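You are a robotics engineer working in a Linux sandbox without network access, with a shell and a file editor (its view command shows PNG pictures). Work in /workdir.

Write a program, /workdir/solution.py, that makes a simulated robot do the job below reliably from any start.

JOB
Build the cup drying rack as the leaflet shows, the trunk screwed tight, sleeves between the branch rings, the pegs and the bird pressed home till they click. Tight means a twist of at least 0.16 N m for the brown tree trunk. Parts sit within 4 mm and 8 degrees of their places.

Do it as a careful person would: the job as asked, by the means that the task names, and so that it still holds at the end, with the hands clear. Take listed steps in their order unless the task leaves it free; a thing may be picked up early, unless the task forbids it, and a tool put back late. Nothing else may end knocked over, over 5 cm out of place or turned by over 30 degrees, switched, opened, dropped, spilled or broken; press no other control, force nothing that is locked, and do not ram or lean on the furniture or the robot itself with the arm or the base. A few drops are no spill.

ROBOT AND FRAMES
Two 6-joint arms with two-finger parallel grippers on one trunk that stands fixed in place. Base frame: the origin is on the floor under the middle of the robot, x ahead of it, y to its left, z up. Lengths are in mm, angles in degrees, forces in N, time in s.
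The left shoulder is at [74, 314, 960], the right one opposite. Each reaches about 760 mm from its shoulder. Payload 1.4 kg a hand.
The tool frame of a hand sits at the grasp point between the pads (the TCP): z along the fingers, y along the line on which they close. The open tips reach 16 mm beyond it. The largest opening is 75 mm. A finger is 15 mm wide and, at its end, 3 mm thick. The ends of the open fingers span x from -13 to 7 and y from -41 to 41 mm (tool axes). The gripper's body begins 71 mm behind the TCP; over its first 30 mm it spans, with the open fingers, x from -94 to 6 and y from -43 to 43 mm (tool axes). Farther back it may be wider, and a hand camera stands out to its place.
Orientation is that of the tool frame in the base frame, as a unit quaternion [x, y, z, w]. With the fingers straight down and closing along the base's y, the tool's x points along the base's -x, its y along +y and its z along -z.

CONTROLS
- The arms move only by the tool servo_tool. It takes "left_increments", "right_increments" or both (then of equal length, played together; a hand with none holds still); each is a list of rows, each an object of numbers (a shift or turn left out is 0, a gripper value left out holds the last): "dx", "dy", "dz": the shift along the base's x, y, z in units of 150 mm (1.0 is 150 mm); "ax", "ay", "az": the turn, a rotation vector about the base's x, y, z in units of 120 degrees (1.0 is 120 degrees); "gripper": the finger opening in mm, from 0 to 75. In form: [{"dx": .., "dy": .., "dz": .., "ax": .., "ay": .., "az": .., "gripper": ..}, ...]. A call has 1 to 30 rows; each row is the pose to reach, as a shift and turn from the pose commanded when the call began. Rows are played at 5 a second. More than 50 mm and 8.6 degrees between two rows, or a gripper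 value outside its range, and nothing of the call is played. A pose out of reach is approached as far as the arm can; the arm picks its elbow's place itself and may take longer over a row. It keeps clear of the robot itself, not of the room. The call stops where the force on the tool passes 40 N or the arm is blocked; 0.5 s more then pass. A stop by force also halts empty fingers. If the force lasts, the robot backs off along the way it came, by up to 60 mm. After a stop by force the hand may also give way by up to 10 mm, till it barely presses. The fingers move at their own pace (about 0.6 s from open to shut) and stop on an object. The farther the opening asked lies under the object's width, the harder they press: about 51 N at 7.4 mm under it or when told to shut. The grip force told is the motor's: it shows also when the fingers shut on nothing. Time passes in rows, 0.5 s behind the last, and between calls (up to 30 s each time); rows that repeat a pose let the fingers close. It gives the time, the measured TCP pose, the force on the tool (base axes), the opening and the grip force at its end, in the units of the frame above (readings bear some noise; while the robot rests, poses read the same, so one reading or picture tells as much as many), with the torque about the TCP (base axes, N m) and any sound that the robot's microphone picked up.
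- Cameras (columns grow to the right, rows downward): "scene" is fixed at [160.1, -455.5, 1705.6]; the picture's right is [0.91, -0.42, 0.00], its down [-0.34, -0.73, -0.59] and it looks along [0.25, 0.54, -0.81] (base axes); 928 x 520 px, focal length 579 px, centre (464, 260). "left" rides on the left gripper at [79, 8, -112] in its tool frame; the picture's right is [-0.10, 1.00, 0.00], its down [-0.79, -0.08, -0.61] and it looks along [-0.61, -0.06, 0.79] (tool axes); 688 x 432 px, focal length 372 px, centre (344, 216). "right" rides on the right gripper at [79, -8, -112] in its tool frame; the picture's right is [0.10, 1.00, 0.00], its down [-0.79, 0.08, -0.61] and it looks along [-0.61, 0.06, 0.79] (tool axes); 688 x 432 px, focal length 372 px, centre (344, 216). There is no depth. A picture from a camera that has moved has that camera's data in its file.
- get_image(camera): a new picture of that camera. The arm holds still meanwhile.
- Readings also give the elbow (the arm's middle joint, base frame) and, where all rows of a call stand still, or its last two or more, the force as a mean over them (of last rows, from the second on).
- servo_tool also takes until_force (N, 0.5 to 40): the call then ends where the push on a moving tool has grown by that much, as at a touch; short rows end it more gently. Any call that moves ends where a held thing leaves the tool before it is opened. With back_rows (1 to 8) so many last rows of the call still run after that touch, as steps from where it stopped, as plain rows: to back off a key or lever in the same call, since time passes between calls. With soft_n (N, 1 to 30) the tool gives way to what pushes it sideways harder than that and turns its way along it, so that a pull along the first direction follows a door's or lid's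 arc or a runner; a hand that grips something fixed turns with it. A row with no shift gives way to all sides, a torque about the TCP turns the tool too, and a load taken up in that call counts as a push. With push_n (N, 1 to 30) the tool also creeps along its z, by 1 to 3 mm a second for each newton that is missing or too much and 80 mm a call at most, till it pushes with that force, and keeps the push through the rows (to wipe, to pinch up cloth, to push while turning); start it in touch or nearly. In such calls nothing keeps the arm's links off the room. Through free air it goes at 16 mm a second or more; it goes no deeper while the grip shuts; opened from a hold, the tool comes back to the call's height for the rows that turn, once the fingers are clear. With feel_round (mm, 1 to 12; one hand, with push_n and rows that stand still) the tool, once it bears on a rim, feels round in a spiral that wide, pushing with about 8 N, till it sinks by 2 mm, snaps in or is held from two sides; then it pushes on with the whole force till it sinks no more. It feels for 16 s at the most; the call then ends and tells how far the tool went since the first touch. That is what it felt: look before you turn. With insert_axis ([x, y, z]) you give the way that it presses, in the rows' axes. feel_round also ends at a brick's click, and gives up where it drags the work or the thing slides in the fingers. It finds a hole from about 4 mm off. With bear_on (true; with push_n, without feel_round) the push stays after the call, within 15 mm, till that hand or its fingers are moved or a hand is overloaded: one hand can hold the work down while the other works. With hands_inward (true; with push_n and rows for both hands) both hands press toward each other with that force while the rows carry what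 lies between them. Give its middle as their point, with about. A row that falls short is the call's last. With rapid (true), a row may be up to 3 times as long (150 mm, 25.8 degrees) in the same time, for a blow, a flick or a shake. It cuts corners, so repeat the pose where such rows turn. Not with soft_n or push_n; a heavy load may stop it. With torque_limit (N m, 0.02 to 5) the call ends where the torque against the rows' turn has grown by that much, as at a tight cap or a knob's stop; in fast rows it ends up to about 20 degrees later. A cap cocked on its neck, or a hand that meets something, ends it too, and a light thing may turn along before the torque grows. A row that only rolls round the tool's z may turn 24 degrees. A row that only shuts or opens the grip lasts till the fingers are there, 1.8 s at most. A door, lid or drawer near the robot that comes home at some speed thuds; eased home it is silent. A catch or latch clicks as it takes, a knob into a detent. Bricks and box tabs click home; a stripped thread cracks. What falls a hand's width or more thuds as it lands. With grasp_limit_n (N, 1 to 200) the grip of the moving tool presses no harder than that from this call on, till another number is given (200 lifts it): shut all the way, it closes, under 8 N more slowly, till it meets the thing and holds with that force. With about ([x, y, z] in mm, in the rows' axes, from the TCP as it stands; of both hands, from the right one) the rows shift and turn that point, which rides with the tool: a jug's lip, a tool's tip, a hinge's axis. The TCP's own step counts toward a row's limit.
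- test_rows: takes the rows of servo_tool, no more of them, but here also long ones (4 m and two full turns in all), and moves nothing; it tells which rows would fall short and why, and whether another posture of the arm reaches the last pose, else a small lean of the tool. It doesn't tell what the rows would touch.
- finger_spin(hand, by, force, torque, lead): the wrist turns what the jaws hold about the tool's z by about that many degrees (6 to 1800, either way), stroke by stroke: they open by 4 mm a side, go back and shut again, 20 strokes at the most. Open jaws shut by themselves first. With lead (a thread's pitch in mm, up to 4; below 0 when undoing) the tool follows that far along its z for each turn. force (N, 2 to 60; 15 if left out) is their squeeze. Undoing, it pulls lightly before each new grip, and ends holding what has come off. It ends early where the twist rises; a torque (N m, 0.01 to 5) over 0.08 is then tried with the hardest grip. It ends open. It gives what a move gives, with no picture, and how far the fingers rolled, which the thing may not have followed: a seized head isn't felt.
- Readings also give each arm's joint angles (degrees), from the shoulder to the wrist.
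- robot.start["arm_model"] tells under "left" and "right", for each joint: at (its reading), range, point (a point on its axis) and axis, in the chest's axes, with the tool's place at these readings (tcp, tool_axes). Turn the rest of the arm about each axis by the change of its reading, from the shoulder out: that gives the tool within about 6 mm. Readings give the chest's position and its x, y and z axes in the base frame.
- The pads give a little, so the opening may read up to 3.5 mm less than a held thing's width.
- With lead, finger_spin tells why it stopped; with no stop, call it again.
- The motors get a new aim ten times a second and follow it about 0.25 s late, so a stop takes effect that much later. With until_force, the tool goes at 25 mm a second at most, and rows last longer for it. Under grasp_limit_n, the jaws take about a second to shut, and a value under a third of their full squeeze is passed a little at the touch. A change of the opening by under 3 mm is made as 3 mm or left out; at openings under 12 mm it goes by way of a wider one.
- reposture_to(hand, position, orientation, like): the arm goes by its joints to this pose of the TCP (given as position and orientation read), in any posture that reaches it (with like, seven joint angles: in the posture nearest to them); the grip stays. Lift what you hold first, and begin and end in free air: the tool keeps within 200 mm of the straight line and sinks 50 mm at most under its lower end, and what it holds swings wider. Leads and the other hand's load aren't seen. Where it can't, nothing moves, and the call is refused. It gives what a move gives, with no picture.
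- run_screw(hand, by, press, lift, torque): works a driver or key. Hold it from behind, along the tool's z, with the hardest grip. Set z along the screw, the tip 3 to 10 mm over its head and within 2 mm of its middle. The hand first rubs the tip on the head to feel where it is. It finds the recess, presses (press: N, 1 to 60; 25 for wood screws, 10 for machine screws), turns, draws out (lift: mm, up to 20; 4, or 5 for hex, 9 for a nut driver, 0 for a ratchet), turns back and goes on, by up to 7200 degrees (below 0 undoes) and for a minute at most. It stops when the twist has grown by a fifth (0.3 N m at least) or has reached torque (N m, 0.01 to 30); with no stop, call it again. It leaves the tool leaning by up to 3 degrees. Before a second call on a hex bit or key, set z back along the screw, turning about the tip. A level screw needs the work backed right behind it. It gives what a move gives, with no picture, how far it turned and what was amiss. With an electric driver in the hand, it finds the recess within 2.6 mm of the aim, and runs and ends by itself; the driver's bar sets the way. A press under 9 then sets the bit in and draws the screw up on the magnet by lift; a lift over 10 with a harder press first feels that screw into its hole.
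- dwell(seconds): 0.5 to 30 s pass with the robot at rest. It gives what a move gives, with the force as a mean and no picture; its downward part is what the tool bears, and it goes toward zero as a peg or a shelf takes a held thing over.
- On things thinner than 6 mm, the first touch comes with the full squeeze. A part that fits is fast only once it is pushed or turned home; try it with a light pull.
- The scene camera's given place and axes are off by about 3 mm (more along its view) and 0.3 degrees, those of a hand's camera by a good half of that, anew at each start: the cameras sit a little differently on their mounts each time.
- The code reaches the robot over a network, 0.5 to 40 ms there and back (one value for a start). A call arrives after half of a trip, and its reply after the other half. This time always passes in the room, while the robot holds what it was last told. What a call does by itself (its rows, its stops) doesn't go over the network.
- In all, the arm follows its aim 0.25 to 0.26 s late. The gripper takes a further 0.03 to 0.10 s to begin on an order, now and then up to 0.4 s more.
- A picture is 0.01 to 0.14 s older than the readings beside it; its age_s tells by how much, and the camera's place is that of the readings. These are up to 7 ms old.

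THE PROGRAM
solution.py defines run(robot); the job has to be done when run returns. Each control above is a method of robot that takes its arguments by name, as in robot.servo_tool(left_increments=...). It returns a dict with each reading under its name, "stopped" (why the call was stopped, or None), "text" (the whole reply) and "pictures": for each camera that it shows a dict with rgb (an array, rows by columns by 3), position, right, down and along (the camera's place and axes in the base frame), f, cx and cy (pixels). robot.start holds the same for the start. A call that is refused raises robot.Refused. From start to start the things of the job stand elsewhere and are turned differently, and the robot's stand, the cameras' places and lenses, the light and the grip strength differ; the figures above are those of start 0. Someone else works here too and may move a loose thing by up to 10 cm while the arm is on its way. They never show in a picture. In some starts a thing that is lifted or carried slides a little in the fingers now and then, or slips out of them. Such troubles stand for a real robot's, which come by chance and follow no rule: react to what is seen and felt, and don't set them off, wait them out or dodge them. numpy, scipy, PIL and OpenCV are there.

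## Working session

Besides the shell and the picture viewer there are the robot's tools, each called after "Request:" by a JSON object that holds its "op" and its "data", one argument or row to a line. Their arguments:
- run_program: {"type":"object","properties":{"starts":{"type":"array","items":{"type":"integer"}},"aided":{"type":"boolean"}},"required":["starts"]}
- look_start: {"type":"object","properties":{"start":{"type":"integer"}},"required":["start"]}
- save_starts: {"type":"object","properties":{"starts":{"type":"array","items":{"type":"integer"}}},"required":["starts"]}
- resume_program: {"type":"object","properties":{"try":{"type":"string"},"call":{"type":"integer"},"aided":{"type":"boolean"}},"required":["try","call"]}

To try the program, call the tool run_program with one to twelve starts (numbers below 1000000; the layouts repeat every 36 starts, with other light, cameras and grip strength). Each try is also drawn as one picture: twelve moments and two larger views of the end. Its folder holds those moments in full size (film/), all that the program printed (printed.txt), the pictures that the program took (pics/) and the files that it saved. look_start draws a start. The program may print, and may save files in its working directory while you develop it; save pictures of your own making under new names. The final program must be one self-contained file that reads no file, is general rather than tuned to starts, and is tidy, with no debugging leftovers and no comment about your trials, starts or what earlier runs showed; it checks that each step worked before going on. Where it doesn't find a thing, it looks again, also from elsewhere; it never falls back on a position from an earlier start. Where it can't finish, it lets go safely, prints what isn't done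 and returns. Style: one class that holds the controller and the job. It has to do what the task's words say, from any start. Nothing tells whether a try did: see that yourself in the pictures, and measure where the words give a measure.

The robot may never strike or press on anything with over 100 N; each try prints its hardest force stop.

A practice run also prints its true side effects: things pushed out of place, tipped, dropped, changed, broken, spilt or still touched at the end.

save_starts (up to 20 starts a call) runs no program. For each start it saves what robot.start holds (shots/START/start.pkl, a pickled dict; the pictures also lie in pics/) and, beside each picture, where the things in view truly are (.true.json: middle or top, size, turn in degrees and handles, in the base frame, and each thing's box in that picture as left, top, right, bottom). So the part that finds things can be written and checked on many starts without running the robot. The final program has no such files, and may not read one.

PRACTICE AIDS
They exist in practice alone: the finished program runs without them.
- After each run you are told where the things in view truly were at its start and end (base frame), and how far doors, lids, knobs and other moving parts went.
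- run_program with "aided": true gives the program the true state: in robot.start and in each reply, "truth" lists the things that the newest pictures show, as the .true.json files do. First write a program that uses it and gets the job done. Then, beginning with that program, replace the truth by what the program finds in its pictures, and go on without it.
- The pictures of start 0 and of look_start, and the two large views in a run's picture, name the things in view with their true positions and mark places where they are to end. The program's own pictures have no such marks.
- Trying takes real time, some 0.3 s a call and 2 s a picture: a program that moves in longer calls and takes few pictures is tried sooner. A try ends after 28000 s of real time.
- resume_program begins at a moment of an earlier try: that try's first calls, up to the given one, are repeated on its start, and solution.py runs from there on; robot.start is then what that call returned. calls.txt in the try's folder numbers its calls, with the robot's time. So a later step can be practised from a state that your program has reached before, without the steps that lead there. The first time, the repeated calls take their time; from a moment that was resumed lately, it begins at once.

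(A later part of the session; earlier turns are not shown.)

```bash
cd /workdir/dev; sed -n 330,640p core.py
```

```text
        side, (colour, half) = 1 if hand == "left" else -1, TRAYS[hand]
        xs, ys = np.arange(150, 780, 3.0), side * 300 + np.arange(-340, 340, 3.0)
        target, chart = np.array([self.base[0, 3], self.base[1, 3] + side * 290, TRAY_FLOOR]), 0
        kinds = list({id(step[0]): step[0] for step in LEAFLET if step[0].hand == hand}.values())
        for part in self.loose:
            part.worth *= part.kind.hand != hand
        for k, (aside, across) in enumerate(((0, 0), (0, 70), (0, -70), (30, 0), (-30, 0), (20, 90), (-20, -90))):
            view = self.look_at(hand, target + side * across * Y, 965, aside)
            chart = chart + top_down(view, likeness(view.rgb, colour) - 0.04, TRAY_RIM - 1, xs, ys)
            covered, self.trays[hand] = best_rectangle(np.clip(chart, -0.08, 1), xs, ys, half, np.arange(-16, 16.1, 1))
            target = self.trays[hand][:3, 3] + TRAY_FLOOR * Z
            self.note("tray %.2f" % covered, to_vector(self.trays[hand])[[0, 1, 5]]) #dbg
            for sort in kinds:
                self.spot(view, sort, lambda place: norm(place[:2] - target[:2]) < 260)
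            self.show(view, [(p.kind.standing, p.pose) for p in self.loose]) #dbg
            if k >= 2 and not any(map(self.missing, kinds)) and all(part.worth for part in self.loose):
                break

    def missing(self, sort):
        """How many parts of a sort are still to be found."""
        return sum(step[0] is sort for step in LEAFLET) - sum(part.kind is sort for part in self.loose + self.seated)

    def spot(self, view, sort, wanted):
        """Adds the standing parts of a sort that a picture shows to the loose ones, or betters their poses."""
        step = {5: 5, 90: 10, 180: 9, 360: 45}[sort.period]
        yaws = np.arange(-18, 19, step) + 90 if sort is HOOP else np.arange(0, sort.period, step)
        fits = []
        for pose in proposals(view, sort.standing, shift(z=TRAY_FLOOR) @ turn(2, yaws), wanted, 10):
            middle, rise = apply(pose, sort.shape.points.mean(0)), self.floor_under(pose[:3, 3]) - TRAY_FLOOR
            pose = shift(*on_level(view, project(view, middle), middle[2] + rise) - middle) @ pose
            fits.append(fit(view, sort.standing, pose, spread((4, 4, 1), (0.7, 0.7, step / 2))))
        taken = self.cover(view, self.seated, 0)
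        for found in sorted(fits, key=lambda found: -found.share ** 3 * found.count):
            whole = len(outline(view, sort.standing, found.pose, None, 10000)[0])
            body, worth = paint(view, sort.standing.solids, found.pose), found.share ** 3 * found.count / max(whole, 1)
            if found.share < 0.8 or found.count < max(25, 0.55 * whole) or (body & taken).sum() > 0.4 * body.sum():
                continue
            taken |= body
            rivals = [part for part in self.loose if norm(part.pose[:2, 3] - found.pose[:2, 3]) < 21]
            if not rivals and not self.missing(sort):
                rivals = sorted((part for part in self.loose if part.kind is sort), key=lambda part: part.worth)[:1]
                if not rivals:
                    return
            if all(part.worth < worth for part in rivals) and (self.missing(sort) or any(part.kind is sort for part in rivals)):
                self.loose = [part for part in self.loose if not any(part is rival for rival in rivals)]
                self.loose.append(SimpleNamespace(kind=sort, pose=upright(found.pose), worth=worth))

    def search(self, sort, near):
        """Looks for a part round a place, then all over the table."""
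        side = 1 if sort.hand == "left" else -1
        tray, base = self.trays[sort.hand][:3, 3], self.base[:3, 3]
        for place, aside in ((near, 0), (near + 60 * Y, 30), (near - 60 * Y, -30), (tray + side * 60 * Y, 0), ((tray + base) / 2, 0), (base, 0)):
            view = self.look_at(sort.hand, np.append(place[:2], TRAY_FLOOR), 940, aside)
            self.spot(view, sort, lambda place: 170 < place[0] < self.far + 30 and abs(place[1]) < 640)
            self.show(view, [(p.kind.standing, p.pose) for p in self.loose]) #dbg
            if not self.missing(sort):
                return

    # ------------------------------------------------------------ the base

    def work_place(self):
        """Where the base can be turned between the trays, and how it must stand for both arms to reach all of it."""
        middles = [tray[0, 3] for tray in self.trays.values()]
        x, y = (grid.ravel() for grid in np.meshgrid(min(middles) + np.arange(-80, 100, 5.0), np.arange(-200, 260, 2.0)))
        spots = shift(x, y, BASE_TOP)
        gaps = np.min([norm(np.maximum(np.abs((inv(self.trays[hand]) @ spots)[:, :2, 3]) - TRAYS[hand][1], 0), axis=1)
                       for hand in HANDS], axis=0) - 160
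        near = np.abs(x - np.minimum(390, 385 + 0.5 * y))
        spot = spots[np.argmax(np.minimum(gaps, 20) - 0.01 * np.abs(y - 30) - 0.4 * near)]
        self.note("gap", gaps.max()) #dbg
        bearings = [bearing(spot[:3, 3] - ARM_FOOT[hand]) for hand in HANDS]
        return spot @ turn(2, np.mean(bearings) + 45)

    def bring_base(self, near=12.0, aligned=7.0):
        """Slides the base to the work place, unless it stands that near to it and is that well aligned."""
        goal = self.work_place()
        for _ in range(8):
            away, angle = goal[:3, 3] - self.base[:3, 3], wrap(yaw_of(goal) - yaw_of(self.base))
            self.note("base off", away, angle) #dbg
            if norm(away) < near and abs(angle) < aligned:
                self.placed = True
                return
            shifts = np.linspace(0, 1, 2 + int(norm(away) / 15)) if norm(away) > 5 else np.zeros(1)
            turns = np.linspace(0, angle, 2 + int(abs(angle) / 8))[1:] if abs(angle) > 3 else np.zeros(0)
            way = shift(*np.outer(away, shifts)) @ self.base
            self.haul(np.concatenate([way, way[-1] @ turn(2, turns)]))
            self.find_base(self.active)
        raise RuntimeError("the base could not be brought within reach")

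    def haul(self, way):
        """Spreads the fingers in the well and slides the base along as much of a way as one grip allows."""
        yaw, tilt = (grid.ravel() for grid in np.meshgrid(np.arange(0, 360, 12.0), (5.0, 15.0, 25.0, 35.0)))
        holds, points, plans = shift(*WELL, -5) @ hand_down(yaw, tilt) @ shift(z=-10), self.obstacles(rack=False)[::3], []
        for hand in (hand for hand in HANDS if not self.holds(hand)):
            margins = np.full((len(way), len(holds)), -1.0)
            margins[0] = self.margin(hand, way[0] @ holds, 32, self.obstacles(), lifts=(0, 40), up=50)
            for k in range(1, len(way)):
                live = margins[k - 1] > 4
                margins[k, live] = np.minimum(margins[k - 1, live], self.margin(hand, way[k] @ holds[live], 32, points, up=40))
            steps = (margins > 4).sum(0)
            worth = steps + np.minimum(margins[steps - 1, np.arange(len(holds))], 12) / 6 - tilt / 30 + (hand == self.active)
            plans.append((worth.max(), hand, holds[worth.argmax()], steps[worth.argmax()]))
        _, hand, hold, steps = max(plans, key=lambda plan: plan[0])
        self.note("haul", hand, steps, "of", len(way), "tilt %.0f" % (180 - lean_of(hold))) #dbg
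        if steps < 2:
            raise RuntimeError("the base's well is out of reach")
        self.travel(hand, shift(z=45) @ self.base @ hold, grip=12)
        if not self.see_rack(self.look(hand), play=3) or norm(self.base[:2, 3] - way[0][:2, 3]) > 12:
            return
        self.glide(hand, shift(z=15) @ self.base @ hold)
        self.glide(hand, self.base @ hold, 5)
        self.fingers(hand, 50)
        if self.arms[hand].width < 40:
            path = []
            for before, pose in zip(way, way[1:steps]):
                move = to_vector(inv(before) @ pose)
                move = np.append(pose[:3, 3] - before[:3, 3], 85 * np.radians(move[5]))
                move /= norm(move)
                joints = inverse(hand, pose @ hold)
                path.append(joints + yield_under(hand, joints, inv(hold)[:3, 3], 3.5 * move[:3] - 2 * Z, 0.33 * move[3]))
            self.follow(hand, path, 14, free=False)
            self.ease(hand)
            self.set_base(self.tool(hand) @ inv(hold))
            self.note("hauled, off by", to_vector(inv(way[steps - 1]) @ self.tool(hand) @ inv(hold)).round(1)) #dbg
        self.fingers(hand, 12)
        self.rise(hand, 45)

    # ------------------------------------------------------------ taking a part

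    def rate(self, sort, frame, grasps, opening, points, lifts):
        """The margins of grasps of a part that stands in a frame, and how much they are worth."""
        margins = np.minimum(self.margin(sort.hand, frame @ grasps, opening, points, lifts, max(lifts)),
                             self.margin(sort.hand, frame @ grasps, sort.thick + 2, points))
        strain = np.abs(inverse(sort.hand, frame @ grasps)[..., 4:]).sum(-1)
        return margins, np.minimum(margins, 4) + 0.15 * np.minimum(margins, 10) - 0.006 * strain

    def rate_seat(self, step, grasps):
        """Rates grasps of a part over its place, for the way in and for letting go."""
        sort, place, entry, seat = step
        low = max(seat, entry - 30)
        frame, points = self.base @ shift(*place, low), self.obstacles()
        rating = self.rate(sort, frame, grasps, sort.thick + 9, points, (0, 15, entry + 25 - low))
        if sort.slant:
            leaning = shift(z=entry - low) @ slanted(grasps, sort.slant) @ grasps
            rating = np.minimum(rating, self.rate(sort, frame, leaning, sort.thick, points, (0, 15)))
        return rating

    def plan_grasp(self, part, step, rest=None):
        """The hand's pose on a part, in the part's frame, that suits both where it stands and where it goes.

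        It goes to the step's place, or else to a resting pose. Gives the grasp, its worth and its margin.
        """
        sort = part.kind
        least, best, most = sort.tilts
        higher, tilt, yaw = np.meshgrid(np.unique([0.0, sort.higher * (rest is not None)]), np.arange(least, most + 1, 5.0),
                                        np.arange(0, 360, 5.0), indexing="ij")
        pinch = np.clip(IN_SIGHT / np.sin(np.radians(tilt + 0.1)), *sort.pinch)
        grasps = shift(z=pinch + higher) @ hand_down(yaw, tilt) @ shift(z=-sort.depth)
        own = sort.shape.points[norm(sort.shape.points[:, :2], axis=1) > sort.thick / 2 + 4.5]
        room = hand_distance(sort.hand, sort.thick, apply(inv(grasps), own)).min(-1, initial=9)
        fits = np.isin(yaw, sort.sides) if sort.sides else room > 0.5
        here, there = np.full((2, 2) + yaw.shape, -50.0)
        here[:, fits] = self.rate(sort, part.pose, grasps[fits], sort.thick + sort.gap, self.obstacles(part), (0, 20, 45))
        there[:, fits] = (self.rate_seat(step, grasps[fits]) if rest is None else
                          self.rate(sort, rest, grasps[fits], sort.thick + sort.gap, self.obstacles(part), (0, 30)))
        turns = there.reshape(there.shape[:-1] + (-1, sort.period // 5))
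        there = np.broadcast_to(turns.max(-2, keepdims=True), turns.shape).reshape(there.shape)
        blind = out_of_sight(grasps) * (rest is None)
        worth = here[1] + there[1] - 0.05 * np.abs(tilt - best) - 1.5 * blind - 0.25 * higher
        if not sort.sides:
            worth += 0.4 * np.minimum(room, 4)
        best = np.unravel_index(worth.argmax(), worth.shape)
        return grasps[best], worth[best], -1.0 if blind[best] and sort is TRUNK else min(here[0][best], there[0][best])

    def better_place(self, part, step):
        """A pose in the open from which a part can be taken as its place needs."""
        sort, foot = part.kind, ARM_FOOT[part.kind.hand]
        if sort is TRUNK:
            return self.base @ shift(*CLEARING)
        x, y = (grid.ravel() for grid in np.meshgrid(np.arange(-110, 111, 10.0), np.arange(-80, 81, 10.0)))
        spots = apply(self.trays[sort.hand], np.column_stack([x, y, np.full(len(x), TRAY_FLOOR)]))
        free = cKDTree(self.obstacles(part)[:, :2]).query(spots[:, :2])[0]
        spot = spots[np.argmax(np.minimum(free, 60) - 0.1 * np.abs(norm((spots - foot)[:, :2], axis=1) - 400))]
        swing = bearing(spot - foot) - bearing(apply(self.base, (*step[1], 0)) - foot)
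        return shift(*spot) @ turn(2, yaw_of(self.base) + swing)

    def fetch(self, step):
        """Takes a part for a step. One that can't be held as its place needs is first stood somewhere better."""
        sort = step[0]
        if not any(part.kind is sort for part in self.loose):
            self.search(sort, self.trays[sort.hand][:3, 3])
        parts = [part for part in self.loose if part.kind is sort]
        in_the_way = [part for part in parts if self.floor_under(part.pose[:3, 3]) == BASE_TOP]
        plans = [(*self.plan_grasp(part, step), part) for part in in_the_way or parts]
        if not plans:
            raise RuntimeError(f"no {sort.name} was found")
        grasp, worth, margin, part = max(plans, key=lambda plan: plan[1])
        self.note("plan", sort.name, part.pose[:3, 3].round(), "worth %.1f margin %.1f" % (worth, margin)) #dbg
        if margin < 2 and sort.hand == "right" and not (in_the_way and self.seated):
            rest = self.better_place(part, step)
            self.take(part, self.plan_grasp(part, step, rest)[0])
            part = self.set_down(rest)
            grasp = self.plan_grasp(part, step)[0]
        self.take(part, grasp)

    def take(self, part, grasp):
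        """Picks up a part and measures how it lies in the fingers."""
        sort = part.kind
        hand, arm = sort.hand, self.arms[sort.hand]
        self.note("take", sort.name, part.pose[:3, 3].round(), "tilt %.0f z %.0f" % (180 - lean_of(grasp), grasp[2, 3]), inverse(hand, part.pose @ grasp).round()) #dbg
        self.travel(hand, shift(z=40) @ part.pose @ grasp, grip=sort.thick + sort.gap)
        view = self.look(hand)
        found = fit(view, sort.standing, part.pose, spread((4, 4, 1.2), (0.6, 0.6, min(4, sort.period / 30))), draws=3000)
        self.note("  seen %.2f/%d" % (found.share, found.count), to_vector(inv(part.pose) @ found.pose).round(1)); self.show(view, [(sort.standing, found.pose)]) #dbg
        if found.share < 0.65 or found.count < 30:
            self.loose = [other for other in self.loose if other is not part]
            self.rise(hand, 60)
            self.survey(hand)
            if self.missing(sort):
                self.search(sort, part.pose[:3, 3])
            raise RuntimeError(f"the {sort.name} was not where it had been")
        part.pose = found.pose
        self.glide(hand, shift(z=12) @ part.pose @ grasp)
        self.glide(hand, part.pose @ grasp, 5)
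        tool = self.tool(hand)
        self.fingers(hand, 0)
        self.note("  grip %.1f" % arm.width, "off", to_vector(inv(part.pose @ grasp) @ tool).round(1), "moved", to_vector(inv(tool) @ self.tool(hand))[:3].round(1)) #dbg
        if not sort.thick - 4 < arm.width < sort.thick + 2.5:
            self.fingers(hand, sort.thick + sort.gap)
            self.rise(hand, 45)
            raise RuntimeError(f"the fingers missed the {sort.name}")
        self.loose = [other for other in self.loose if other is not part]
        self.held = SimpleNamespace(kind=sort, hand=hand, grasp=inv(tool) @ part.pose, origin=part.pose, share=0.0)
        self.held.grasp[1, 3] -= apply(self.held.grasp, grasp[2, 3] * Z)[1]
        self.held.doubt = summed(found.doubt, spread((0.5, 1.5, 0.5), (1.2, 0.5, 1.5), inv(self.held.grasp)))
        self.held.prior, self.held.bias = self.held.grasp, np.zeros(3)
        self.rise(hand, 18, pace=5)
        self.rise(hand, 22 + self.height_to_clear(part.pose))
        self.see_held(self.look(hand))
        self.note("  lifted", self.text2); self.show(self.view, self.items2) #dbg

    def height_to_clear(self, pose):
        """How far a part that is on the trunk must rise to come off it."""
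        place = (inv(self.base) @ pose)[:3, 3]
        return max(0.0, TRUNK_TOP - place[2]) if self.seated and norm(place[:2] - STUD) < 9 else 0.0

    def set_down(self, rest):
        """Stands the held part on a level place and lets go of it."""
        held, sort, hand = self.held, self.held.kind, self.held.hand
        grasps = turn(2, np.arange(0, 360, sort.period)) @ inv(held.grasp)
        pose = rest @ grasps[self.rate(sort, rest, grasps, sort.thick + sort.gap, self.obstacles(), (0, 30))[1].argmax()]
        self.travel(hand, shift(z=25) @ pose)
        self.glide(hand, shift(z=8) @ pose)
        self.glide(hand, shift(z=-4) @ pose, 3, free=False)
        self.ease(hand)
        part = SimpleNamespace(kind=sort, pose=upright(self.tool(hand) @ held.grasp), worth=0.5)
        self.note("  set down", part.pose[:3, 3].round(1), rest[:3, 3].round(1)) #dbg
        part.pose[2, 3] = rest[2, 3]
        self.fingers(hand, sort.thick + sort.gap)
        self.held = None
        self.loose.append(part)
        if sort is not TRUNK:
            self.rise(hand, 35)
        return part

    def see_held(self, view):
        """Measures anew how the part lies in the fingers; it may have slid between the pads. Gives what it hides."""
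        held, shape = self.held, self.held.kind.shape
        if self.arms[held.hand].width < held.kind.thick - 4.5:
            raise RuntimeError(f"the {held.kind.name} slipped out")
        pads, pose = inv(held.prior), view.tool @ held.prior
        hidden = self.cover(view, self.in_front(view, pose))
        sunk = shape.points[apply(inv(self.base) @ pose, shape.points)[:, 2] < -1]
        if len(sunk):
            hidden |= paint(view, [sunk], pose, 2)
        found = first = fit(view, shape, pose, held.doubt, hidden)
        play = summed(spread((1.2, 0.5, 1.2), (0.5, 1.5, 1), pads), spread(0, (0, 0, 1.5)))
        self.text2 = "held %.2f/%d" % (found.share, found.count) #dbg
        for spin in (0, -8, 8, -16, 16, -24, 24) if held.kind.period % 180 or held.kind is BIRD else (0,):
            if found.share > 0.72 or spin and held.kind.period == 5:
                break
            doubt = summed(spread((4, 0.7, 4), (0.7, 5, 1), pads), spread(0, (0, 0, 3)))
            slid = fit(view, shape, fit(view, shape, pose @ turn(2, spin), doubt, hidden, draws=4000).pose, play, hidden)
            self.text2 += " w%.2f" % slid.share #dbg
            if slid.share > max(first.share + 0.22, found.share, 0.5) and slid.count > first.count:
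                found = slid
        if found is not first:
            held.prior, held.doubt = inv(view.tool) @ found.pose, play
            self.text2 += " SLID" #dbg
        self.text2 += " by %s sw %.1f" % (to_vector(inv(view.tool @ held.grasp) @ found.pose).round(1), found.swell); self.items2 = [(shape, found.pose)]; self.view = view #dbg
        if found.share > 0.4:
            held.grasp = shift(*held.bias) @ inv(view.tool) @ found.pose
        return paint(view, shape.solids, view.tool @ held.grasp, 3)

    def set_depth(self, above):
        """Moves the held part's estimate along the camera's ray, as it seemed that far above what it rests on."""
        held = self.held
        ray = held.grasp[:3, 3] - self.arms[held.hand].mount[:3, 3]
        fall = -(inv(self.base) @ self.tool(held.hand))[2, :3] @ ray
        change = ray * np.clip(above, -4, 4) / fall
        held.grasp, held.bias = shift(*change) @ held.grasp, held.bias + change

    # ------------------------------------------------------------ putting it in

    def watch(self, entry, play=1.0):
        """Sees the held part and the rack in one picture; gives the part's pose on the base, or None."""
        view = self.look(self.held.hand)
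        load, stack = self.see_held(view), entry == TRUNK_TOP
        sure = self.see_rack(view, load, play, stack) or self.see_rack(view, load, 6, stack)
        pose = inv(self.base) @ view.tool @ self.held.grasp
        self.note("    at", pose[:3, 3].round(1), "lean %.1f" % lean_of(pose), self.text2, self.text); self.show(view, self.items + self.items2) #dbg
```

```bash
cd /workdir/dev; sed -n 640,960p core.py
```

```text
        self.note("    at", pose[:3, 3].round(1), "lean %.1f" % lean_of(pose), self.text2, self.text); self.show(view, self.items + self.items2) #dbg
        return pose if sure else None

    def landing(self, goal):
        """Where the held part would come down if only the shoulder moved.

        Gives the miss in x, y and yaw, the steps of the wrist that mend it, and the shoulder's step.
        """
        hand, grasp = self.held.hand, self.held.grasp
        pose, slopes = self.tool(hand) @ grasp, jacobian(hand, self.joints(hand), grasp[:3, 3])
        way = np.append(goal[:3, 3] - pose[:3, 3], to_vector(goal @ inv(pose))[5])
        steps = np.linalg.solve(slopes[[0, 1, 2, 5]][:, [1, 3, 4, 5]], way)
        miss = np.append(way[:2] - slopes[:2, 1] * way[2] / slopes[2, 1], way[3])
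        return miss, np.append(np.zeros(3), steps[1:]), steps[0]

    def nudge(self, hand, steps, use):
        """Turns some wrist joints a little. A joint sticks and has play, so it backs off and comes in from one side."""
        arm = self.arms[hand]
        target = arm.read + steps
        arm.rest = np.where(use, target + 0.3 * arm.fine, arm.rest)
        back, final = np.where(use, target - arm.lag - 1.0, arm.rest), np.where(use, target + arm.fine, arm.rest)
        self.send(hand, [*stepped(hand, arm.aim, back, 40, 7), back, final, final])
        arm.fine += 0.3 * np.clip(target - arm.read, -1, 1) * use
        self.trace.append((np.where(use, arm.read - target, np.nan)[3:]).round(1).tolist()) #dbg

    def line_up(self, goal, tolerance):
        """Nudges the wrist till the part would come down on the goal; gives how far it moved the part."""
        hand, moved = self.held.hand, None
        twist = {5: 6.0, 180: 0.7}.get(self.held.kind.period, 2.0)
        self.trace = [] #dbg
        for count in range(9):
            miss, steps, _ = self.landing(goal)
            moved = norm(miss[:2]) if moved is None else moved
            if norm(miss[:2]) < tolerance + 0.04 * count and abs(miss[2]) < twist or count == 8:
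                self.note("      lined up in", count, miss.round(1), "from %.1f" % moved, self.trace) #dbg
                break
            slopes = jacobian(hand, self.joints(hand), self.held.grasp[:3, 3])
            effect = np.abs(steps) * np.hypot(norm(slopes[:2], axis=0) / tolerance, slopes[5] / twist)
            self.nudge(hand, steps, effect >= min(0.6, effect.max()))
        return moved

    def approach(self, step):
        """Brings the held part near its place; gives the pose on the base at which it is to enter."""
        sort, place, entry, seat = step
        hand = sort.hand
        spins = turn(2, np.arange(0, 360, sort.period))
        margins, worth = self.rate_seat(step, spins @ inv(self.held.grasp))
        goal = shift(*place, entry) @ spins[worth.argmax()]
        tool = self.base @ goal @ inv(self.held.grasp)
        self.note("  enter margin %.1f" % margins[worth.argmax()], inverse(hand, tool).round()) #dbg
        self.set_base(self.base)
        # From a little behind, the camera sees more of the base.
        firsts = shift(*apply(turn(2, yaw_of(tool)), np.outer((40, 20, 0), X)).T) @ shift(z=28) @ tool
        load = apply(firsts @ self.held.grasp, sort.shape.points[::4])
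        gaps = cKDTree(self.obstacles()).query(load)[0].min(1)
        gaps = np.minimum(gaps - 5, self.margin(hand, firsts, sort.thick, self.obstacles()))
        self.travel(hand, firsts[np.argmax(np.append(gaps[:-1], 9) > 8) if entry < TRUNK_TOP else -1])
        if self.watch(entry, 3) is None:
            raise RuntimeError("the base was not where it had been")
        return goal

    def land(self, goal, aside):
        """Lines the held part up over a pose on the base, or aside of it, and lowers it with the shoulder alone."""
        hand, arm, slant, entry = self.held.hand, self.arms[self.held.hand], self.held.kind.slant, goal[2, 3]
        grasp = inv(self.held.grasp)
        goal = goal @ shift(*apply(turn(2, yaw_of(grasp)), (aside[0] - 0.2 * slant, aside[1], 0))) @ slanted(grasp, slant)
        for height, pace in ((15, 10), (8, 4)):
            self.glide(hand, self.base @ shift(z=height) @ goal @ inv(self.held.grasp), pace)
        arm.rest = arm.read + 0.25 * np.clip(arm.aim - arm.read, -arm.lag, arm.lag)
        self.trace = [] #dbg
        self.nudge(hand, self.landing(self.base @ goal)[1], np.arange(6) > 2)
        for _ in range(3):
            if self.watch(entry, 1.5) is None:
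                raise RuntimeError("the base was lost from sight")
            if self.line_up(self.base @ goal, 0.55) < 3:
                break
        drop = self.landing(self.base @ goal)[2] + arm.read[1] - arm.rest[1]
        dips = [0, 1.0, *np.linspace(1.2, 2.5 + drop, 6), 2.5 + drop]
        self.send(hand, arm.rest + np.outer(dips, SHOULDER_ONLY))
        self.note("      dropped", (inv(self.base) @ self.tool(hand) @ self.held.grasp)[:3, 3].round(1)) #dbg

    def enter(self, step, goal):
        """Lands the held part on its place till it has gone in."""
        sort, place, entry, seat = step
        hand = sort.hand
        for attempt, aside in enumerate([(0, 0)] * 4 + [(1.3, 0), (-1.3, 0), (0, 1.3), (0, -1.3), (2.6, 0), (-2.6, 0)]):
            self.land(goal, aside)
            foot, unloaded = self.held.grasp[:3, 3], self.base
            self.press(hand, 3, foot, drag=2.5 if sort.slant else 0)
            if sort.slant:
                self.stand_up(3, 1.5)
            for force in (11, 16) if sort.snaps else (4, 6):
                self.press(hand, force, foot)
                pose = self.watch(entry, 3)
                if self.clicked or pose is None or not entry - 5.5 < pose[2, 3] < entry - 2:
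                    break
            if self.clicked or pose is not None and pose[2, 3] < entry - 5.5 and norm(pose[:2, 3] - place) < 5:
                self.note("  IN", sort.name, "attempt", attempt, "bias", (turn(2, yaw_of(self.base) - yaw_of(self.tool(hand)))[:3, :3] @ (pose[:3, 3] - (*place, entry))).round(1) if pose is not None else None) #dbg
                return
            self.note("  MISS", sort.name, attempt) #dbg
            if pose is not None:
                self.set_depth(pose[2, 3] - entry)
            self.base, self.base_doubt = unloaded, None
            self.ease(hand)
        raise RuntimeError(f"the {sort.name} would not go in")

    def stand_up(self, force, drag):
        """Turns the held part upright about its foot, which goes on pressing down and towards the camera's side."""
        hand, grasp = self.held.hand, self.held.grasp
        pose = self.tool(hand) @ grasp
        push = apply(turn(2, yaw_of(self.tool(hand))), (drag, 0, -force))
        path = inverse(hand, between(pose, upright(pose), np.linspace(0, 1, 7)[1:]) @ inv(grasp))
        self.follow(hand, [joints + yield_under(hand, joints, grasp[:3, 3], push) for joints in path], 9, free=False)

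    def push_home(self, step, goal):
        """Takes the part, which has gone in, the rest of the way."""
        sort, place, entry, seat = step
        hand, grasp = sort.hand, self.held.grasp
        if sort.snaps:
            for force in (18, 24, 30):
                if not self.clicked:
                    self.press(hand, force, grasp[:3, 3])
                    self.note("    pressed", force, (inv(self.base) @ self.tool(hand) @ grasp)[:3, 3].round(1)) #dbg
            if not self.clicked:
                raise RuntimeError(f"the {sort.name} did not click")
        elif entry == TRUNK_TOP:
            levels = np.arange(entry - 12, seat + 0.5, -2.0)
            poses = self.base @ shift(z=levels - entry) @ goal @ inv(grasp)
            clear = self.clearance(hand, poses, sort.thick + 9, self.obstacles()) > 2.5
            self.ease(hand)
            self.glide(hand, poses[max(0, np.argmin(np.append(clear, False)) - 1)], 6, free=False)
            self.note("    lowered to", (inv(self.base) @ self.tool(hand) @ grasp)[:3, 3].round(1), "want", levels[max(0, np.argmin(np.append(clear, False)) - 1)], self.reply[hand + "_ft_force"]) #dbg
        else:
            self.press(hand, 5, grasp[:3, 3])
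        self.ease(hand)

    def let_go(self, step):
        sort, place, entry, seat = step
        hand = sort.hand
        pose = inv(self.base) @ self.tool(hand) @ self.held.grasp
        self.fingers(hand, sort.thick + (sort.gap if sort is TRUNK else 9))
        self.held = None
        self.seated.append(SimpleNamespace(kind=sort, seat=shift(*place, seat) @ turn(2, yaw_of(pose))))

    def inspect(self, view, step):
        """The pose on the base in which a picture shows the part that was put in last, or None."""
        sort, place, entry, seat = step
        part = self.seated.pop()
        self.see_rack(view, paint(view, sort.standing.solids, self.base @ part.seat, 8), 2, stack=entry == TRUNK_TOP)
        hidden, best = self.cover(view, self.in_front(view, self.base @ part.seat), 2), None
        self.seated.append(part)
        for height in np.arange(0, entry - seat + 1, 8.0):
            for spin in (0, -12, 12, -26, 26) if sort.period == 90 else (0,):
                found = fit(view, sort.standing, self.base @ shift(z=height) @ part.seat @ turn(2, spin),
                            spread((0.6, 0.6, 2.5), (1.5, 1.5, min(4, sort.period / 20))), hidden, draws=3000)
                if best is None or found.share > best.share + 0.08:
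                    best = found
                if best.share > 0.75:
                    break
            if best.share > 0.55:
                break
        pose = inv(self.base) @ best.pose
        self.note("  CHECK", sort.name, "%.2f/%d" % (best.share, best.count), (pose[:3, 3] - (*place, seat)).round(1), "lean %.1f yaw %.1f" % (lean_of(pose), wrap(yaw_of(pose), sort.period)), "click", self.clicked, self.text); self.show(view, self.items + [(sort.standing, best.pose)]) #dbg
        return pose if best.share > 0.5 and best.count > 20 else None

    def check_seat(self, step):
        """Looks whether the part that was put in last sits as it should; if not, it counts as loose again."""
        sort, place, entry, seat = step
        part, faulty = self.seated[-1], []
        for aside in (None, 0, 35):
            view = self.look(sort.hand) if aside is None else self.look_at(sort.hand, apply(self.base, (*place, seat)), BASE_TOP + entry + 110, aside)
            pose = self.inspect(view, step)
            if pose is None:
                continue
            if pose[2, 3] < seat + 4.5 and lean_of(pose) < 6 and abs(wrap(yaw_of(pose), sort.period)) < 5:
                part.seat = shift(*place, seat) @ turn(2, yaw_of(pose))
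                return
            faulty.append(pose)
            if len(faulty) == 2 and not sort.snaps:
                self.seated.pop()
                self.loose.append(SimpleNamespace(kind=sort, pose=self.base @ pose, worth=1.0))
                raise RuntimeError(f"the {sort.name} does not sit right")
        self.doubts.append(f"the {sort.name} was put in, but not seen to sit right")

    def screw_trunk(self):
        """Turns the trunk down in strokes till the twist has risen and the pads slip."""
        hand, arm, trunk = TRUNK.hand, self.arms[TRUNK.hand], self.seated[0]
        tilt, yaw = np.meshgrid((25.0, 30.0, 35.0, 40.0), np.arange(170, -100, -6.0), indexing="ij")
        holds = shift(z=125) @ hand_down(yaw, tilt)
        margins = self.margin(hand, shift(*apply(self.base, (*STUD, 3))) @ holds, 45, self.obstacles(trunk))
        worst = np.lib.stride_tricks.sliding_window_view(margins, 21, axis=1).min(-1)
        row, first = np.unravel_index(np.argmax(np.minimum(worst, 14) - tilt[:, :1] / 5), worst.shape)
        holds = holds[row, first:first + 21][margins[row, first:first + 21] > 2]
        self.note("screw", tilt[row, 0], yaw[row, first], len(holds), worst[row, first]) #dbg

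        def stroke(order, sink=0.0, **options):
            place = shift(*(self.base @ trunk.seat)[:3, 3] - sink * Z)
            self.follow(hand, inverse(hand, place @ holds[order]), 25, **options)
            return self.reply[hand + "_moment"][2]

        trunk.seat = shift(*STUD, 6)
        ahead, back, tight = np.arange(len(holds)), np.arange(len(holds))[::-1], 0
        now = np.argmin(np.abs(wrap(yaw_of(holds) - yaw_of(self.tool(hand)))))
        stroke(ahead[now:])
        stroke(back)
        idle = stroke(ahead)
        for _ in range(40):
            stroke(back, grip=45, wait=3)
            view = self.look(hand)
            self.see_rack(view, play=4)
            found = fit(view, TRUNK.shape, self.base @ trunk.seat, spread((2, 2, 1), (0.3, 0.3, 0)))
            pose = inv(self.base) @ found.pose
            if found.share < 0.5:
                raise RuntimeError("the trunk is not on its stud")
            trunk.seat = shift(*STUD, np.clip(pose[2, 3], 0, 7))
            if norm(pose[:2, 3] - STUD) > 2.5:
                self.base = self.base @ shift(*(pose[:2, 3] - STUD))
            self.show(view, self.items + [(TRUNK.shape, found.pose)]) if _ % 6 == 0 else 0 #dbg
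            if tight >= 2:
                trunk.seat = shift(*STUD, 0)
                return
            twist = stroke(ahead, 1.2, grip=0, wait=4, free=False) - idle
            self.note("  stroke %.2f" % found.share, pose[:3, 3].round(1), "twist %.2f w %.1f" % (twist, arm.width), self.text) #dbg
            tight = tight + 1 if twist > 0.18 and pose[2, 3] < 3 else 0
        raise RuntimeError("the trunk did not come tight")

    def install(self, step):
        sort = step[0]
        if self.held is None:
            self.fetch(step)
        self.clicked = False
        goal = self.approach(step)
        try:
            self.enter(step, goal)
            self.push_home(step, goal)
        except RuntimeError:
            if not (sort.snaps and self.clicked):
                raise
        self.let_go(step)
        if sort is TRUNK:
            self.persist(self.screw_trunk)
            self.glide(sort.hand, self.tool(sort.hand) @ shift(z=-45))
            self.rise(sort.hand, 30)
            self.find_base(sort.hand)
        else:
            self.rise(sort.hand, 32 if step[2] < TRUNK_TOP else 45)
            self.check_seat(step)

    # ------------------------------------------------------------ the job

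    def persist(self, action, *arguments):
        """Does something; after a trouble it gets clear, takes its bearings anew and tries again."""
        for count in range(5):
            try:
                if count:
                    self.recover()
                return action(*arguments)
            except (RuntimeError, self.robot.Refused) as trouble:
                self.note("TROUBLE", trouble); self.checkpoint("trouble") #dbg
                if count == 4 or count == 2 and "found" in str(trouble):
                    raise

    def recover(self):
        hand = self.active
        self.ease(hand)
        if self.held and self.arms[self.held.hand].width < self.held.kind.thick - 4.5:
            self.held = None
        self.rise(hand, 40 + (self.height_to_clear(self.tool(hand) @ self.held.grasp) if self.holds(hand) else 0))
        if self.trays:
            self.find_base(hand)
        if self.placed and not any(part.kind is HOLDER for part in self.seated):
            self.bring_base(45, 20)

    def prepare(self):
        self.persist(self.calibrate)
        for hand in ("right", "left"):
            self.persist(self.survey, hand)
        self.far = max(tray[0, 3] for tray in self.trays.values()) + 165
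        self.note("FOUND", len(self.loose), [(p.kind.name[:3], *p.pose[:2, 3].round().astype(int).tolist(), round(float(p.worth), 2)) for p in self.loose]); self.checkpoint("surveyed") #dbg
        self.persist(self.bring_base)

    def build(self):
        if not self.trays:
            self.prepare()
        while len(self.seated) < min(len(LEAFLET), self.stop):
            self.checkpoint("step %d" % len(self.seated)) #dbg
            if len(self.seated) in self.skip: self.seated.append(SimpleNamespace(kind=YELLOW, seat=self.seated[1].seat)); continue #dbg
            count = len(self.seated) #dbg
            try:
                self.persist(self.install, LEAFLET[len(self.seated)])
            except (RuntimeError, self.robot.Refused) as trouble:
                print("GAVE UP", len(self.seated), trouble); self.note("GAVE UP", len(self.seated)) #dbg
                if self.held:
                    self.set_down(shift(z=4) @ upright(self.held.origin))
                if count == 0: break #dbg
                if count == len(self.seated): self.seated.append(SimpleNamespace(kind=LEAFLET[count][0], seat=shift(0, 0, -400))) #dbg
        self.checkpoint("end") #dbg
        for hand in HANDS:
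            self.park(hand)
        print(self.doubts); score(self) #dbg
```

```bash
cd /workdir/dev; cat geo.py shapes.py
```

```text
"""Builds the cup drying rack with two soft arms, guided by the cameras on the hands."""
from types import SimpleNamespace

import cv2
import numpy as np
from scipy.optimize import least_squares
from scipy.spatial import ConvexHull, cKDTree
from scipy.spatial.transform import Rotation

# ---------------------------------------------------------------- rigid motions (mm, degrees)

X, Y, Z = np.eye(3)


def shift(x=0.0, y=0.0, z=0.0):
    """Translation; the arguments may be arrays."""
    x, y, z = np.broadcast_arrays(x, y, z)
    pose = np.tile(np.eye(4), x.shape + (1, 1))
    pose[..., :3, 3] = np.stack([x, y, z], -1)
    return pose


def turn(axis, angle):
    """Rotation about the x (0), y (1) or z (2) axis; the angle may be an array."""
    angle = np.radians(angle)
    i, j = (axis + 1) % 3, (axis + 2) % 3
    pose = np.tile(np.eye(4), np.shape(angle) + (1, 1))
    pose[..., i, i] = pose[..., j, j] = np.cos(angle)
    pose[..., j, i] = np.sin(angle)
    pose[..., i, j] = -np.sin(angle)
    return pose


def to_pose(vector):
    """Pose from a shift and a rotation vector."""
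    vector = np.asarray(vector, float)
    pose = shift(*np.moveaxis(vector[..., :3], -1, 0))
    pose[..., :3, :3] = Rotation.from_rotvec(vector[..., 3:], degrees=True).as_matrix()
    return pose


def to_vector(pose):
    spin = Rotation.from_matrix(pose[..., :3, :3]).as_rotvec(degrees=True)
    return np.concatenate([pose[..., :3, 3], spin], -1)


def apply(pose, points):
    points = np.asarray(points, float)
    if points.ndim == 1:
        return pose[..., :3, :3] @ points + pose[..., :3, 3]
    return points @ np.swapaxes(pose[..., :3, :3], -1, -2) + pose[..., None, :3, 3]


inv = np.linalg.inv
norm = np.linalg.norm


def wrap(angle, period=360.0):
    return (angle + period / 2) % period - period / 2


def yaw_of(pose):
    return bearing(pose[..., 0])


def bearing(way):
    return np.degrees(np.arctan2(way[..., 1], way[..., 0]))


def lean_of(pose):
    return np.degrees(np.arccos(np.clip(pose[..., 2, 2], -1, 1)))


def upright(pose):
    """The pose with its lean taken out."""
    return shift(*pose[:3, 3]) @ turn(2, yaw_of(pose))


def hand_down(yaw, tilt=0.0):
    """Fingers down, the camera behind them as seen along the yaw, the tips tilted ahead."""
    return turn(2, yaw) @ turn(1, 180.0 - np.asarray(tilt, float))


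def between(first, last, fractions):
    """Poses on the straight way from one pose to another."""
    fractions = np.asarray(fractions, float)[:, None]
    step = to_vector(inv(first) @ last)
    return first @ to_pose(fractions * step)


# ---------------------------------------------------------------- the arms

HANDS = ("left", "right")
ARM_FOOT = {"left": np.array([60.0, 300.0, 960.0]), "right": np.array([60.0, -300.0, 960.0])}
SHOULDER, UPPER_ARM, FOREARM, FOREARM_BEND, WRIST = 20.0, 264.0, 252.24, 13.76, 74.0
TCP_OFFSET = np.array([44.0, 0.0, 166.3])
JOINT_LOW = np.array([-148.0, -88.0, 20.0, -88.0, -88.0, -118.0])
JOINT_HIGH = np.array([148.0, 118.0, 175.0, 88.0, 88.0, 118.0])


def forward(hand, joints):
    """Tool pose for joint angles: swing, shoulder, elbow, wrist pitch, wrist yaw, roll."""
    swing, shoulder, elbow, pitch, yaw, roll = np.moveaxis(np.asarray(joints, float), -1, 0)
    return (shift(*ARM_FOOT[hand]) @ turn(2, swing) @ shift(SHOULDER)
            @ turn(1, shoulder) @ shift(z=UPPER_ARM)
            @ turn(1, elbow - FOREARM_BEND) @ shift(z=FOREARM)
            @ turn(1, pitch + FOREARM_BEND) @ shift(z=WRIST)
            @ turn(0, yaw) @ turn(2, roll) @ shift(*TCP_OFFSET))


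def inverse(hand, pose):
    """Joint angles for a tool pose; beyond the reach the elbow angle falls under its limit."""
    wrist = apply(pose, -TCP_OFFSET) - ARM_FOOT[hand]
    swing = np.degrees(np.arctan2(wrist[..., 1], wrist[..., 0]))
    rot = (turn(2, -swing) @ pose)[..., :3, :3]
    yaw = -np.arcsin(np.clip(rot[..., 1, 2], -1, 1))
    total = np.arctan2(rot[..., 0, 2], rot[..., 2, 2]) % (2 * np.pi)
    roll = np.arctan2(rot[..., 1, 0], rot[..., 1, 1])
    out = np.hypot(wrist[..., 0], wrist[..., 1]) - SHOULDER - WRIST * np.sin(total)
    up = wrist[..., 2] - WRIST * np.cos(total)
    cosine = (out ** 2 + up ** 2 - UPPER_ARM ** 2 - FOREARM ** 2) / (2 * UPPER_ARM * FOREARM)
    bend = np.arccos(np.clip(cosine, -1, 1)) - np.maximum(cosine - 1, 0)
    shoulder = np.arctan2(out, up) - np.arctan2(FOREARM * np.sin(bend), UPPER_ARM + FOREARM * np.cos(bend))
    shoulder, bend, total, yaw, roll = map(np.degrees, (shoulder, bend, total, yaw, roll))
    elbow = bend + FOREARM_BEND
    return np.stack([swing, shoulder, elbow, total - shoulder - elbow, yaw, roll], -1)


def joint_room(joints):
    """Degrees left to the nearest joint limit."""
    return np.minimum(joints - JOINT_LOW, JOINT_HIGH - joints).min(-1)


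def jacobian(hand, joints, point=(0.0, 0.0, 0.0)):
    """Shift (mm) and turn (degrees) of a point of the tool per degree of each joint."""
    poses = forward(hand, np.vstack([joints, joints + 0.01 * np.eye(6)]))
    places = apply(poses, point)
    spins = to_vector(poses[1:] @ inv(poses[0]))[:, 3:]
    return np.hstack([places[1:] - places[0], spins]).T / 0.01


def measured(hand, reply):
    """The joint angles that agree best with a reply's joint readings and its tool pose."""
    side = -1 if hand == "left" else 1
    joints = (np.delete(reply[hand + "_joint angles"], 2) - (0, 0, 0, 0, 90, 0)) * (side, 1, 1, 1, side, side)
    pose, guess = shift(*reply[hand + "_position"]), forward(hand, joints)
    pose[:3, :3] = Rotation.from_quat(reply[hand + "_orientation"]).as_matrix()
    weights = np.array([0.4, 0.4, 0.4, 0.6, 0.6, 0.6])
    slopes = jacobian(hand, joints) * weights[:, None]
    error = np.append(pose[:3, 3] - guess[:3, 3], to_vector(pose @ inv(guess))[3:]) * weights
    return joints + np.linalg.solve(slopes.T @ slopes + np.eye(6), slopes.T @ error)


def stepped(hand, first, last, length, angle, least=1):
    """Joint angles on the way from first to last, in steps that shift and turn the tool by no more than that."""
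    poses = forward(hand, np.linspace(first, last, 5))
    steps = to_vector(inv(poses[:-1]) @ poses[1:])
    count = 4 * max(norm(steps[:, :3], axis=1).max() / length, norm(steps[:, 3:], axis=1).max() / angle)
    return np.linspace(first, last, max(least, int(np.ceil(count))) + 1)[1:]


def raised(hand, joints, height, pull):
    """Joint angles with the tool higher and drawn in towards the arm's foot."""
    pose = forward(hand, joints)
    inward = ARM_FOOT[hand][:2] - pose[:2, 3]
    return inverse(hand, shift(*(pull * inward / norm(inward)), height) @ pose)


# ---------------------------------------------------------------- shapes, as unions of convex solids

def circle(radius, z=0.0, x=0.0, y=0.0, count=36):
    angle = np.arange(count) * 2 * np.pi / count
    return np.column_stack([x + radius * np.cos(angle), y + radius * np.sin(angle), np.full(count, float(z))])


def lathe(*profile):
    """Convex solid of revolution from (height, radius) pairs."""
    return np.vstack([circle(radius, z) for z, radius in profile])


def ball(centre, radius, count=140):
    k = np.arange(count) + 0.5
    z = 1 - 2 * k / count
    ring = np.sqrt(1 - z * z)
    return np.asarray(centre) + 1.012 * np.asarray(radius) * np.column_stack(
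        [ring * np.cos(2.39996 * k), ring * np.sin(2.39996 * k), z])


def wire(points, radius):
    return [np.vstack([ball(a, radius, 90), ball(b, radius, 90)]) for a, b in zip(points, points[1:])]


def box(xs, ys, zs):
    return np.array([(x, y, z) for x in xs for y in ys for z in zs], float)


def rim(radius, z=0.0, x=0.0, y=0.0, count=20):
    """Edge of a hole: points, and directions that lead from the material into the hole."""
    return np.hstack([circle(radius, z, x, y, count), -circle(1.0, count=count)])


def ledge(first, last, outward, count):
    return np.hstack([np.linspace(first, last, count), np.tile(outward, (count, 1))])


def cloud(solids, cell=4.0):
    """Points all over the skins of solids."""
    points = [np.empty((0, 3))]
    for solid in solids:
        ends = solid[ConvexHull(solid).simplices]
        points.append(np.linspace(ends[:, 0], ends[:, 1], 24).reshape(-1, 3))
    points = np.vstack(points)
    return points[np.unique(np.round(points / cell), axis=0, return_index=True)[1]]


def model(colour, solids=(), marks=()):
    return SimpleNamespace(colour=colour, solids=list(solids), marks=np.vstack([np.empty((0, 6)), *marks]),
                           points=cloud(solids))


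def peg_model(colour, length, pin=11.0, pin_r=3.6, collar_r=7.3, collar=2.5, r=5.95, planted=False):
    solids = [lathe((pin, collar_r), (pin + collar, collar_r)), np.vstack([circle(r, pin), ball((0, 0, length - r), r)])]
    return model(colour, solids + ([] if planted else [lathe((0, pin_r - 0.8), (1.2, pin_r), (pin, pin_r))]))


def trunk_model(foot_r=14.0, grip=14.0, cone_r=10.6, shoulder=80.0, r=5.8, top=172.0):
    return model("brown", [lathe((0, foot_r), (grip, foot_r), (shoulder, cone_r)),
                           lathe((shoulder, r), (top - 1.5, r), (top, r - 1.5))])


def ring_model(colour, reach, elbow=0.75, hub_r=14.0, hub=13.5, root_z=6.2, elbow_z=10.1, tip_z=23.7, r=3.14, tip_r=4.16, hole=6.3):
    solids = [lathe((0, hub_r), (hub, hub_r))]
    for angle in (45, 135, 225, 315):
        path = apply(turn(2, angle), [(hub_r - 1, 0, root_z), (elbow * reach, 0, elbow_z), (reach, 0, tip_z)])
        solids += wire(path, r) + [ball(path[-1], tip_r)]
    return model(colour, solids, [rim(hole, hub)])


def tube_model(colour, r, height, hole, edge=0.7):
    return model(colour, [lathe((0, r - edge), (edge, r), (height - edge, r), (height, r - edge))], [rim(hole, height, count=30)])


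def hoop_model(planted=False, r=3.15, bend=18.0, top=62.0, half=6.0, length=11.0, low=54.3, high=70.7, edge=2.7):
    angle = np.radians(np.arange(0, 91, 22.5))
    side = [(0, 35, 11.5 + r)] + [(0, 35 - bend + bend * np.cos(a), top - bend + bend * np.sin(a)) for a in angle]
    path = np.array(side + [(0, -y, z) for _, y, z in side[::-1]])
    low, high = np.array([-half, -length, low]), np.array([half, length, high])
    block = np.vstack([box(*zip(low + cut, high - cut)) for cut in edge * (1 - np.eye(3))])
    pins = [lathe((0, 1.7), (1.5, 2.7), (14, 2.7)) + (0, y, 0) for y in (-35, 35)]
    return model("white", wire(path, r) + [block] + ([] if planted else pins))


def bird_model():
    tail = apply(shift(7, 0, 20.5) @ turn(1, -18), box((0, 12.6), (-2.9, 2.9), (-2, 2)))
    return model("red", [np.vstack([lathe((0, 11), (14, 11)), ball((0, 0, 15.5), 11.4, 300)]),
                         ball((-5.2, 0, 28.2), 7.1), tail])


def posed(shape, pose):
    """The same shape, described in another frame."""
    marks = np.hstack([apply(pose, shape.marks[:, :3]), shape.marks[:, 3:] @ pose[:3, :3].T])
    return SimpleNamespace(colour=shape.colour, solids=[apply(pose, solid) for solid in shape.solids], marks=marks,
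                           points=apply(pose, shape.points))


# The base: origin in the middle of its top, x towards the pegs.
BASE_HALF = np.array([133.0, 88.0])
STUD, WELL, CLEARING = (14.0, 36.0), (14.0, -48.0), (-45.0, 0.0)
YELLOW_HOLES, TEAL_HOLES = ([(x, y) for y in (-60.0, -20.0, 20.0, 60.0)] for x in (70.0, 112.0))
HOOP_PLACES = [(x, 0.0) for x in (-31.0, -58.0, -85.0, -112.0)]
BASE_EDGE = model("lawn", marks=([ledge((-124, 85 * s, 0), (124, 85 * s, 0), (0, s, 0), 50) for s in (-1, 1)]
                                 + [ledge((130 * s, -79, 0), (130 * s, 79, 0), (s, 0, 0), 34) for s in (-1, 1)]))
BASE = model("lawn", marks=([rim(9.8, 0, x, y) for x, y in YELLOW_HOLES + TEAL_HOLES]
                            + [rim(3.1, 0, x, y, 12) for x, _ in HOOP_PLACES for y in (-35, 35)]
                            + [rim(20.5, 0, *WELL, 40), BASE_EDGE.marks]))

# A finger's cross sections: z, x from, x to, inner and outer y beyond half the opening.
FINGER = np.array([(16, -6, 6, 0, 3), (0, -17, 7, 0, 6), (-30, -45, 7.5, 1, 14), (-55, -92, 8, 2, 27),
                   (-68, -94, 8, 2, 27)], float)


def hand_solids(width):
    """Fingers and gripper body in the tool frame."""
    solids = [box((-94, 9), (-45, 45), (-95, -62))]
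    for side in (-1, 1):
        cuts = [box(xs, side * (width / 2 + ys), (z,)) for z, xs, ys in zip(FINGER[:, 0], FINGER[:, 1:3], FINGER[:, 3:])]
        solids += [np.vstack(pair) for pair in zip(cuts, cuts[1:])]
    return solids


CAMERA_AT = {"left": np.array([87.0, 9.0, -123.0]), "right": np.array([87.0, -9.0, -123.0])}


def hand_distance(hand, width, points):
    """Distance of points, given in the tool frame, from the fingers, the gripper, the wrist and the camera."""
    x, y, z = np.moveaxis(points, -1, 0)

    def beyond(value, low, high):
        return np.maximum(np.maximum(low - value, value - high), 0)

    back, front, inner, outer = (np.interp(-z, -FINGER[:, 0], FINGER[:, k]) for k in range(1, 5))
    finger = ((0.7 * np.maximum(back - x, 0) + np.maximum(x - front, 0)) ** 2
              + beyond(np.abs(y) - width / 2, inner, outer) ** 2 + beyond(z, -68, 16) ** 2)
    body = beyond(x, -94, 8) ** 2 + beyond(y, -43, 43) ** 2 + beyond(z, -101, -66) ** 2
    wrist = beyond(np.hypot(x + 44, y), 0, 36) ** 2 + beyond(z, -275, -101) ** 2
    rod = np.sqrt(beyond(x, -20, 87) ** 2 + y ** 2 + (z + 124) ** 2) - 12
    camera = norm(points - CAMERA_AT[hand], axis=-1) - 21
    return np.minimum(np.sqrt(np.minimum(np.minimum(finger, body), wrist)), np.minimum(rod, camera))
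```

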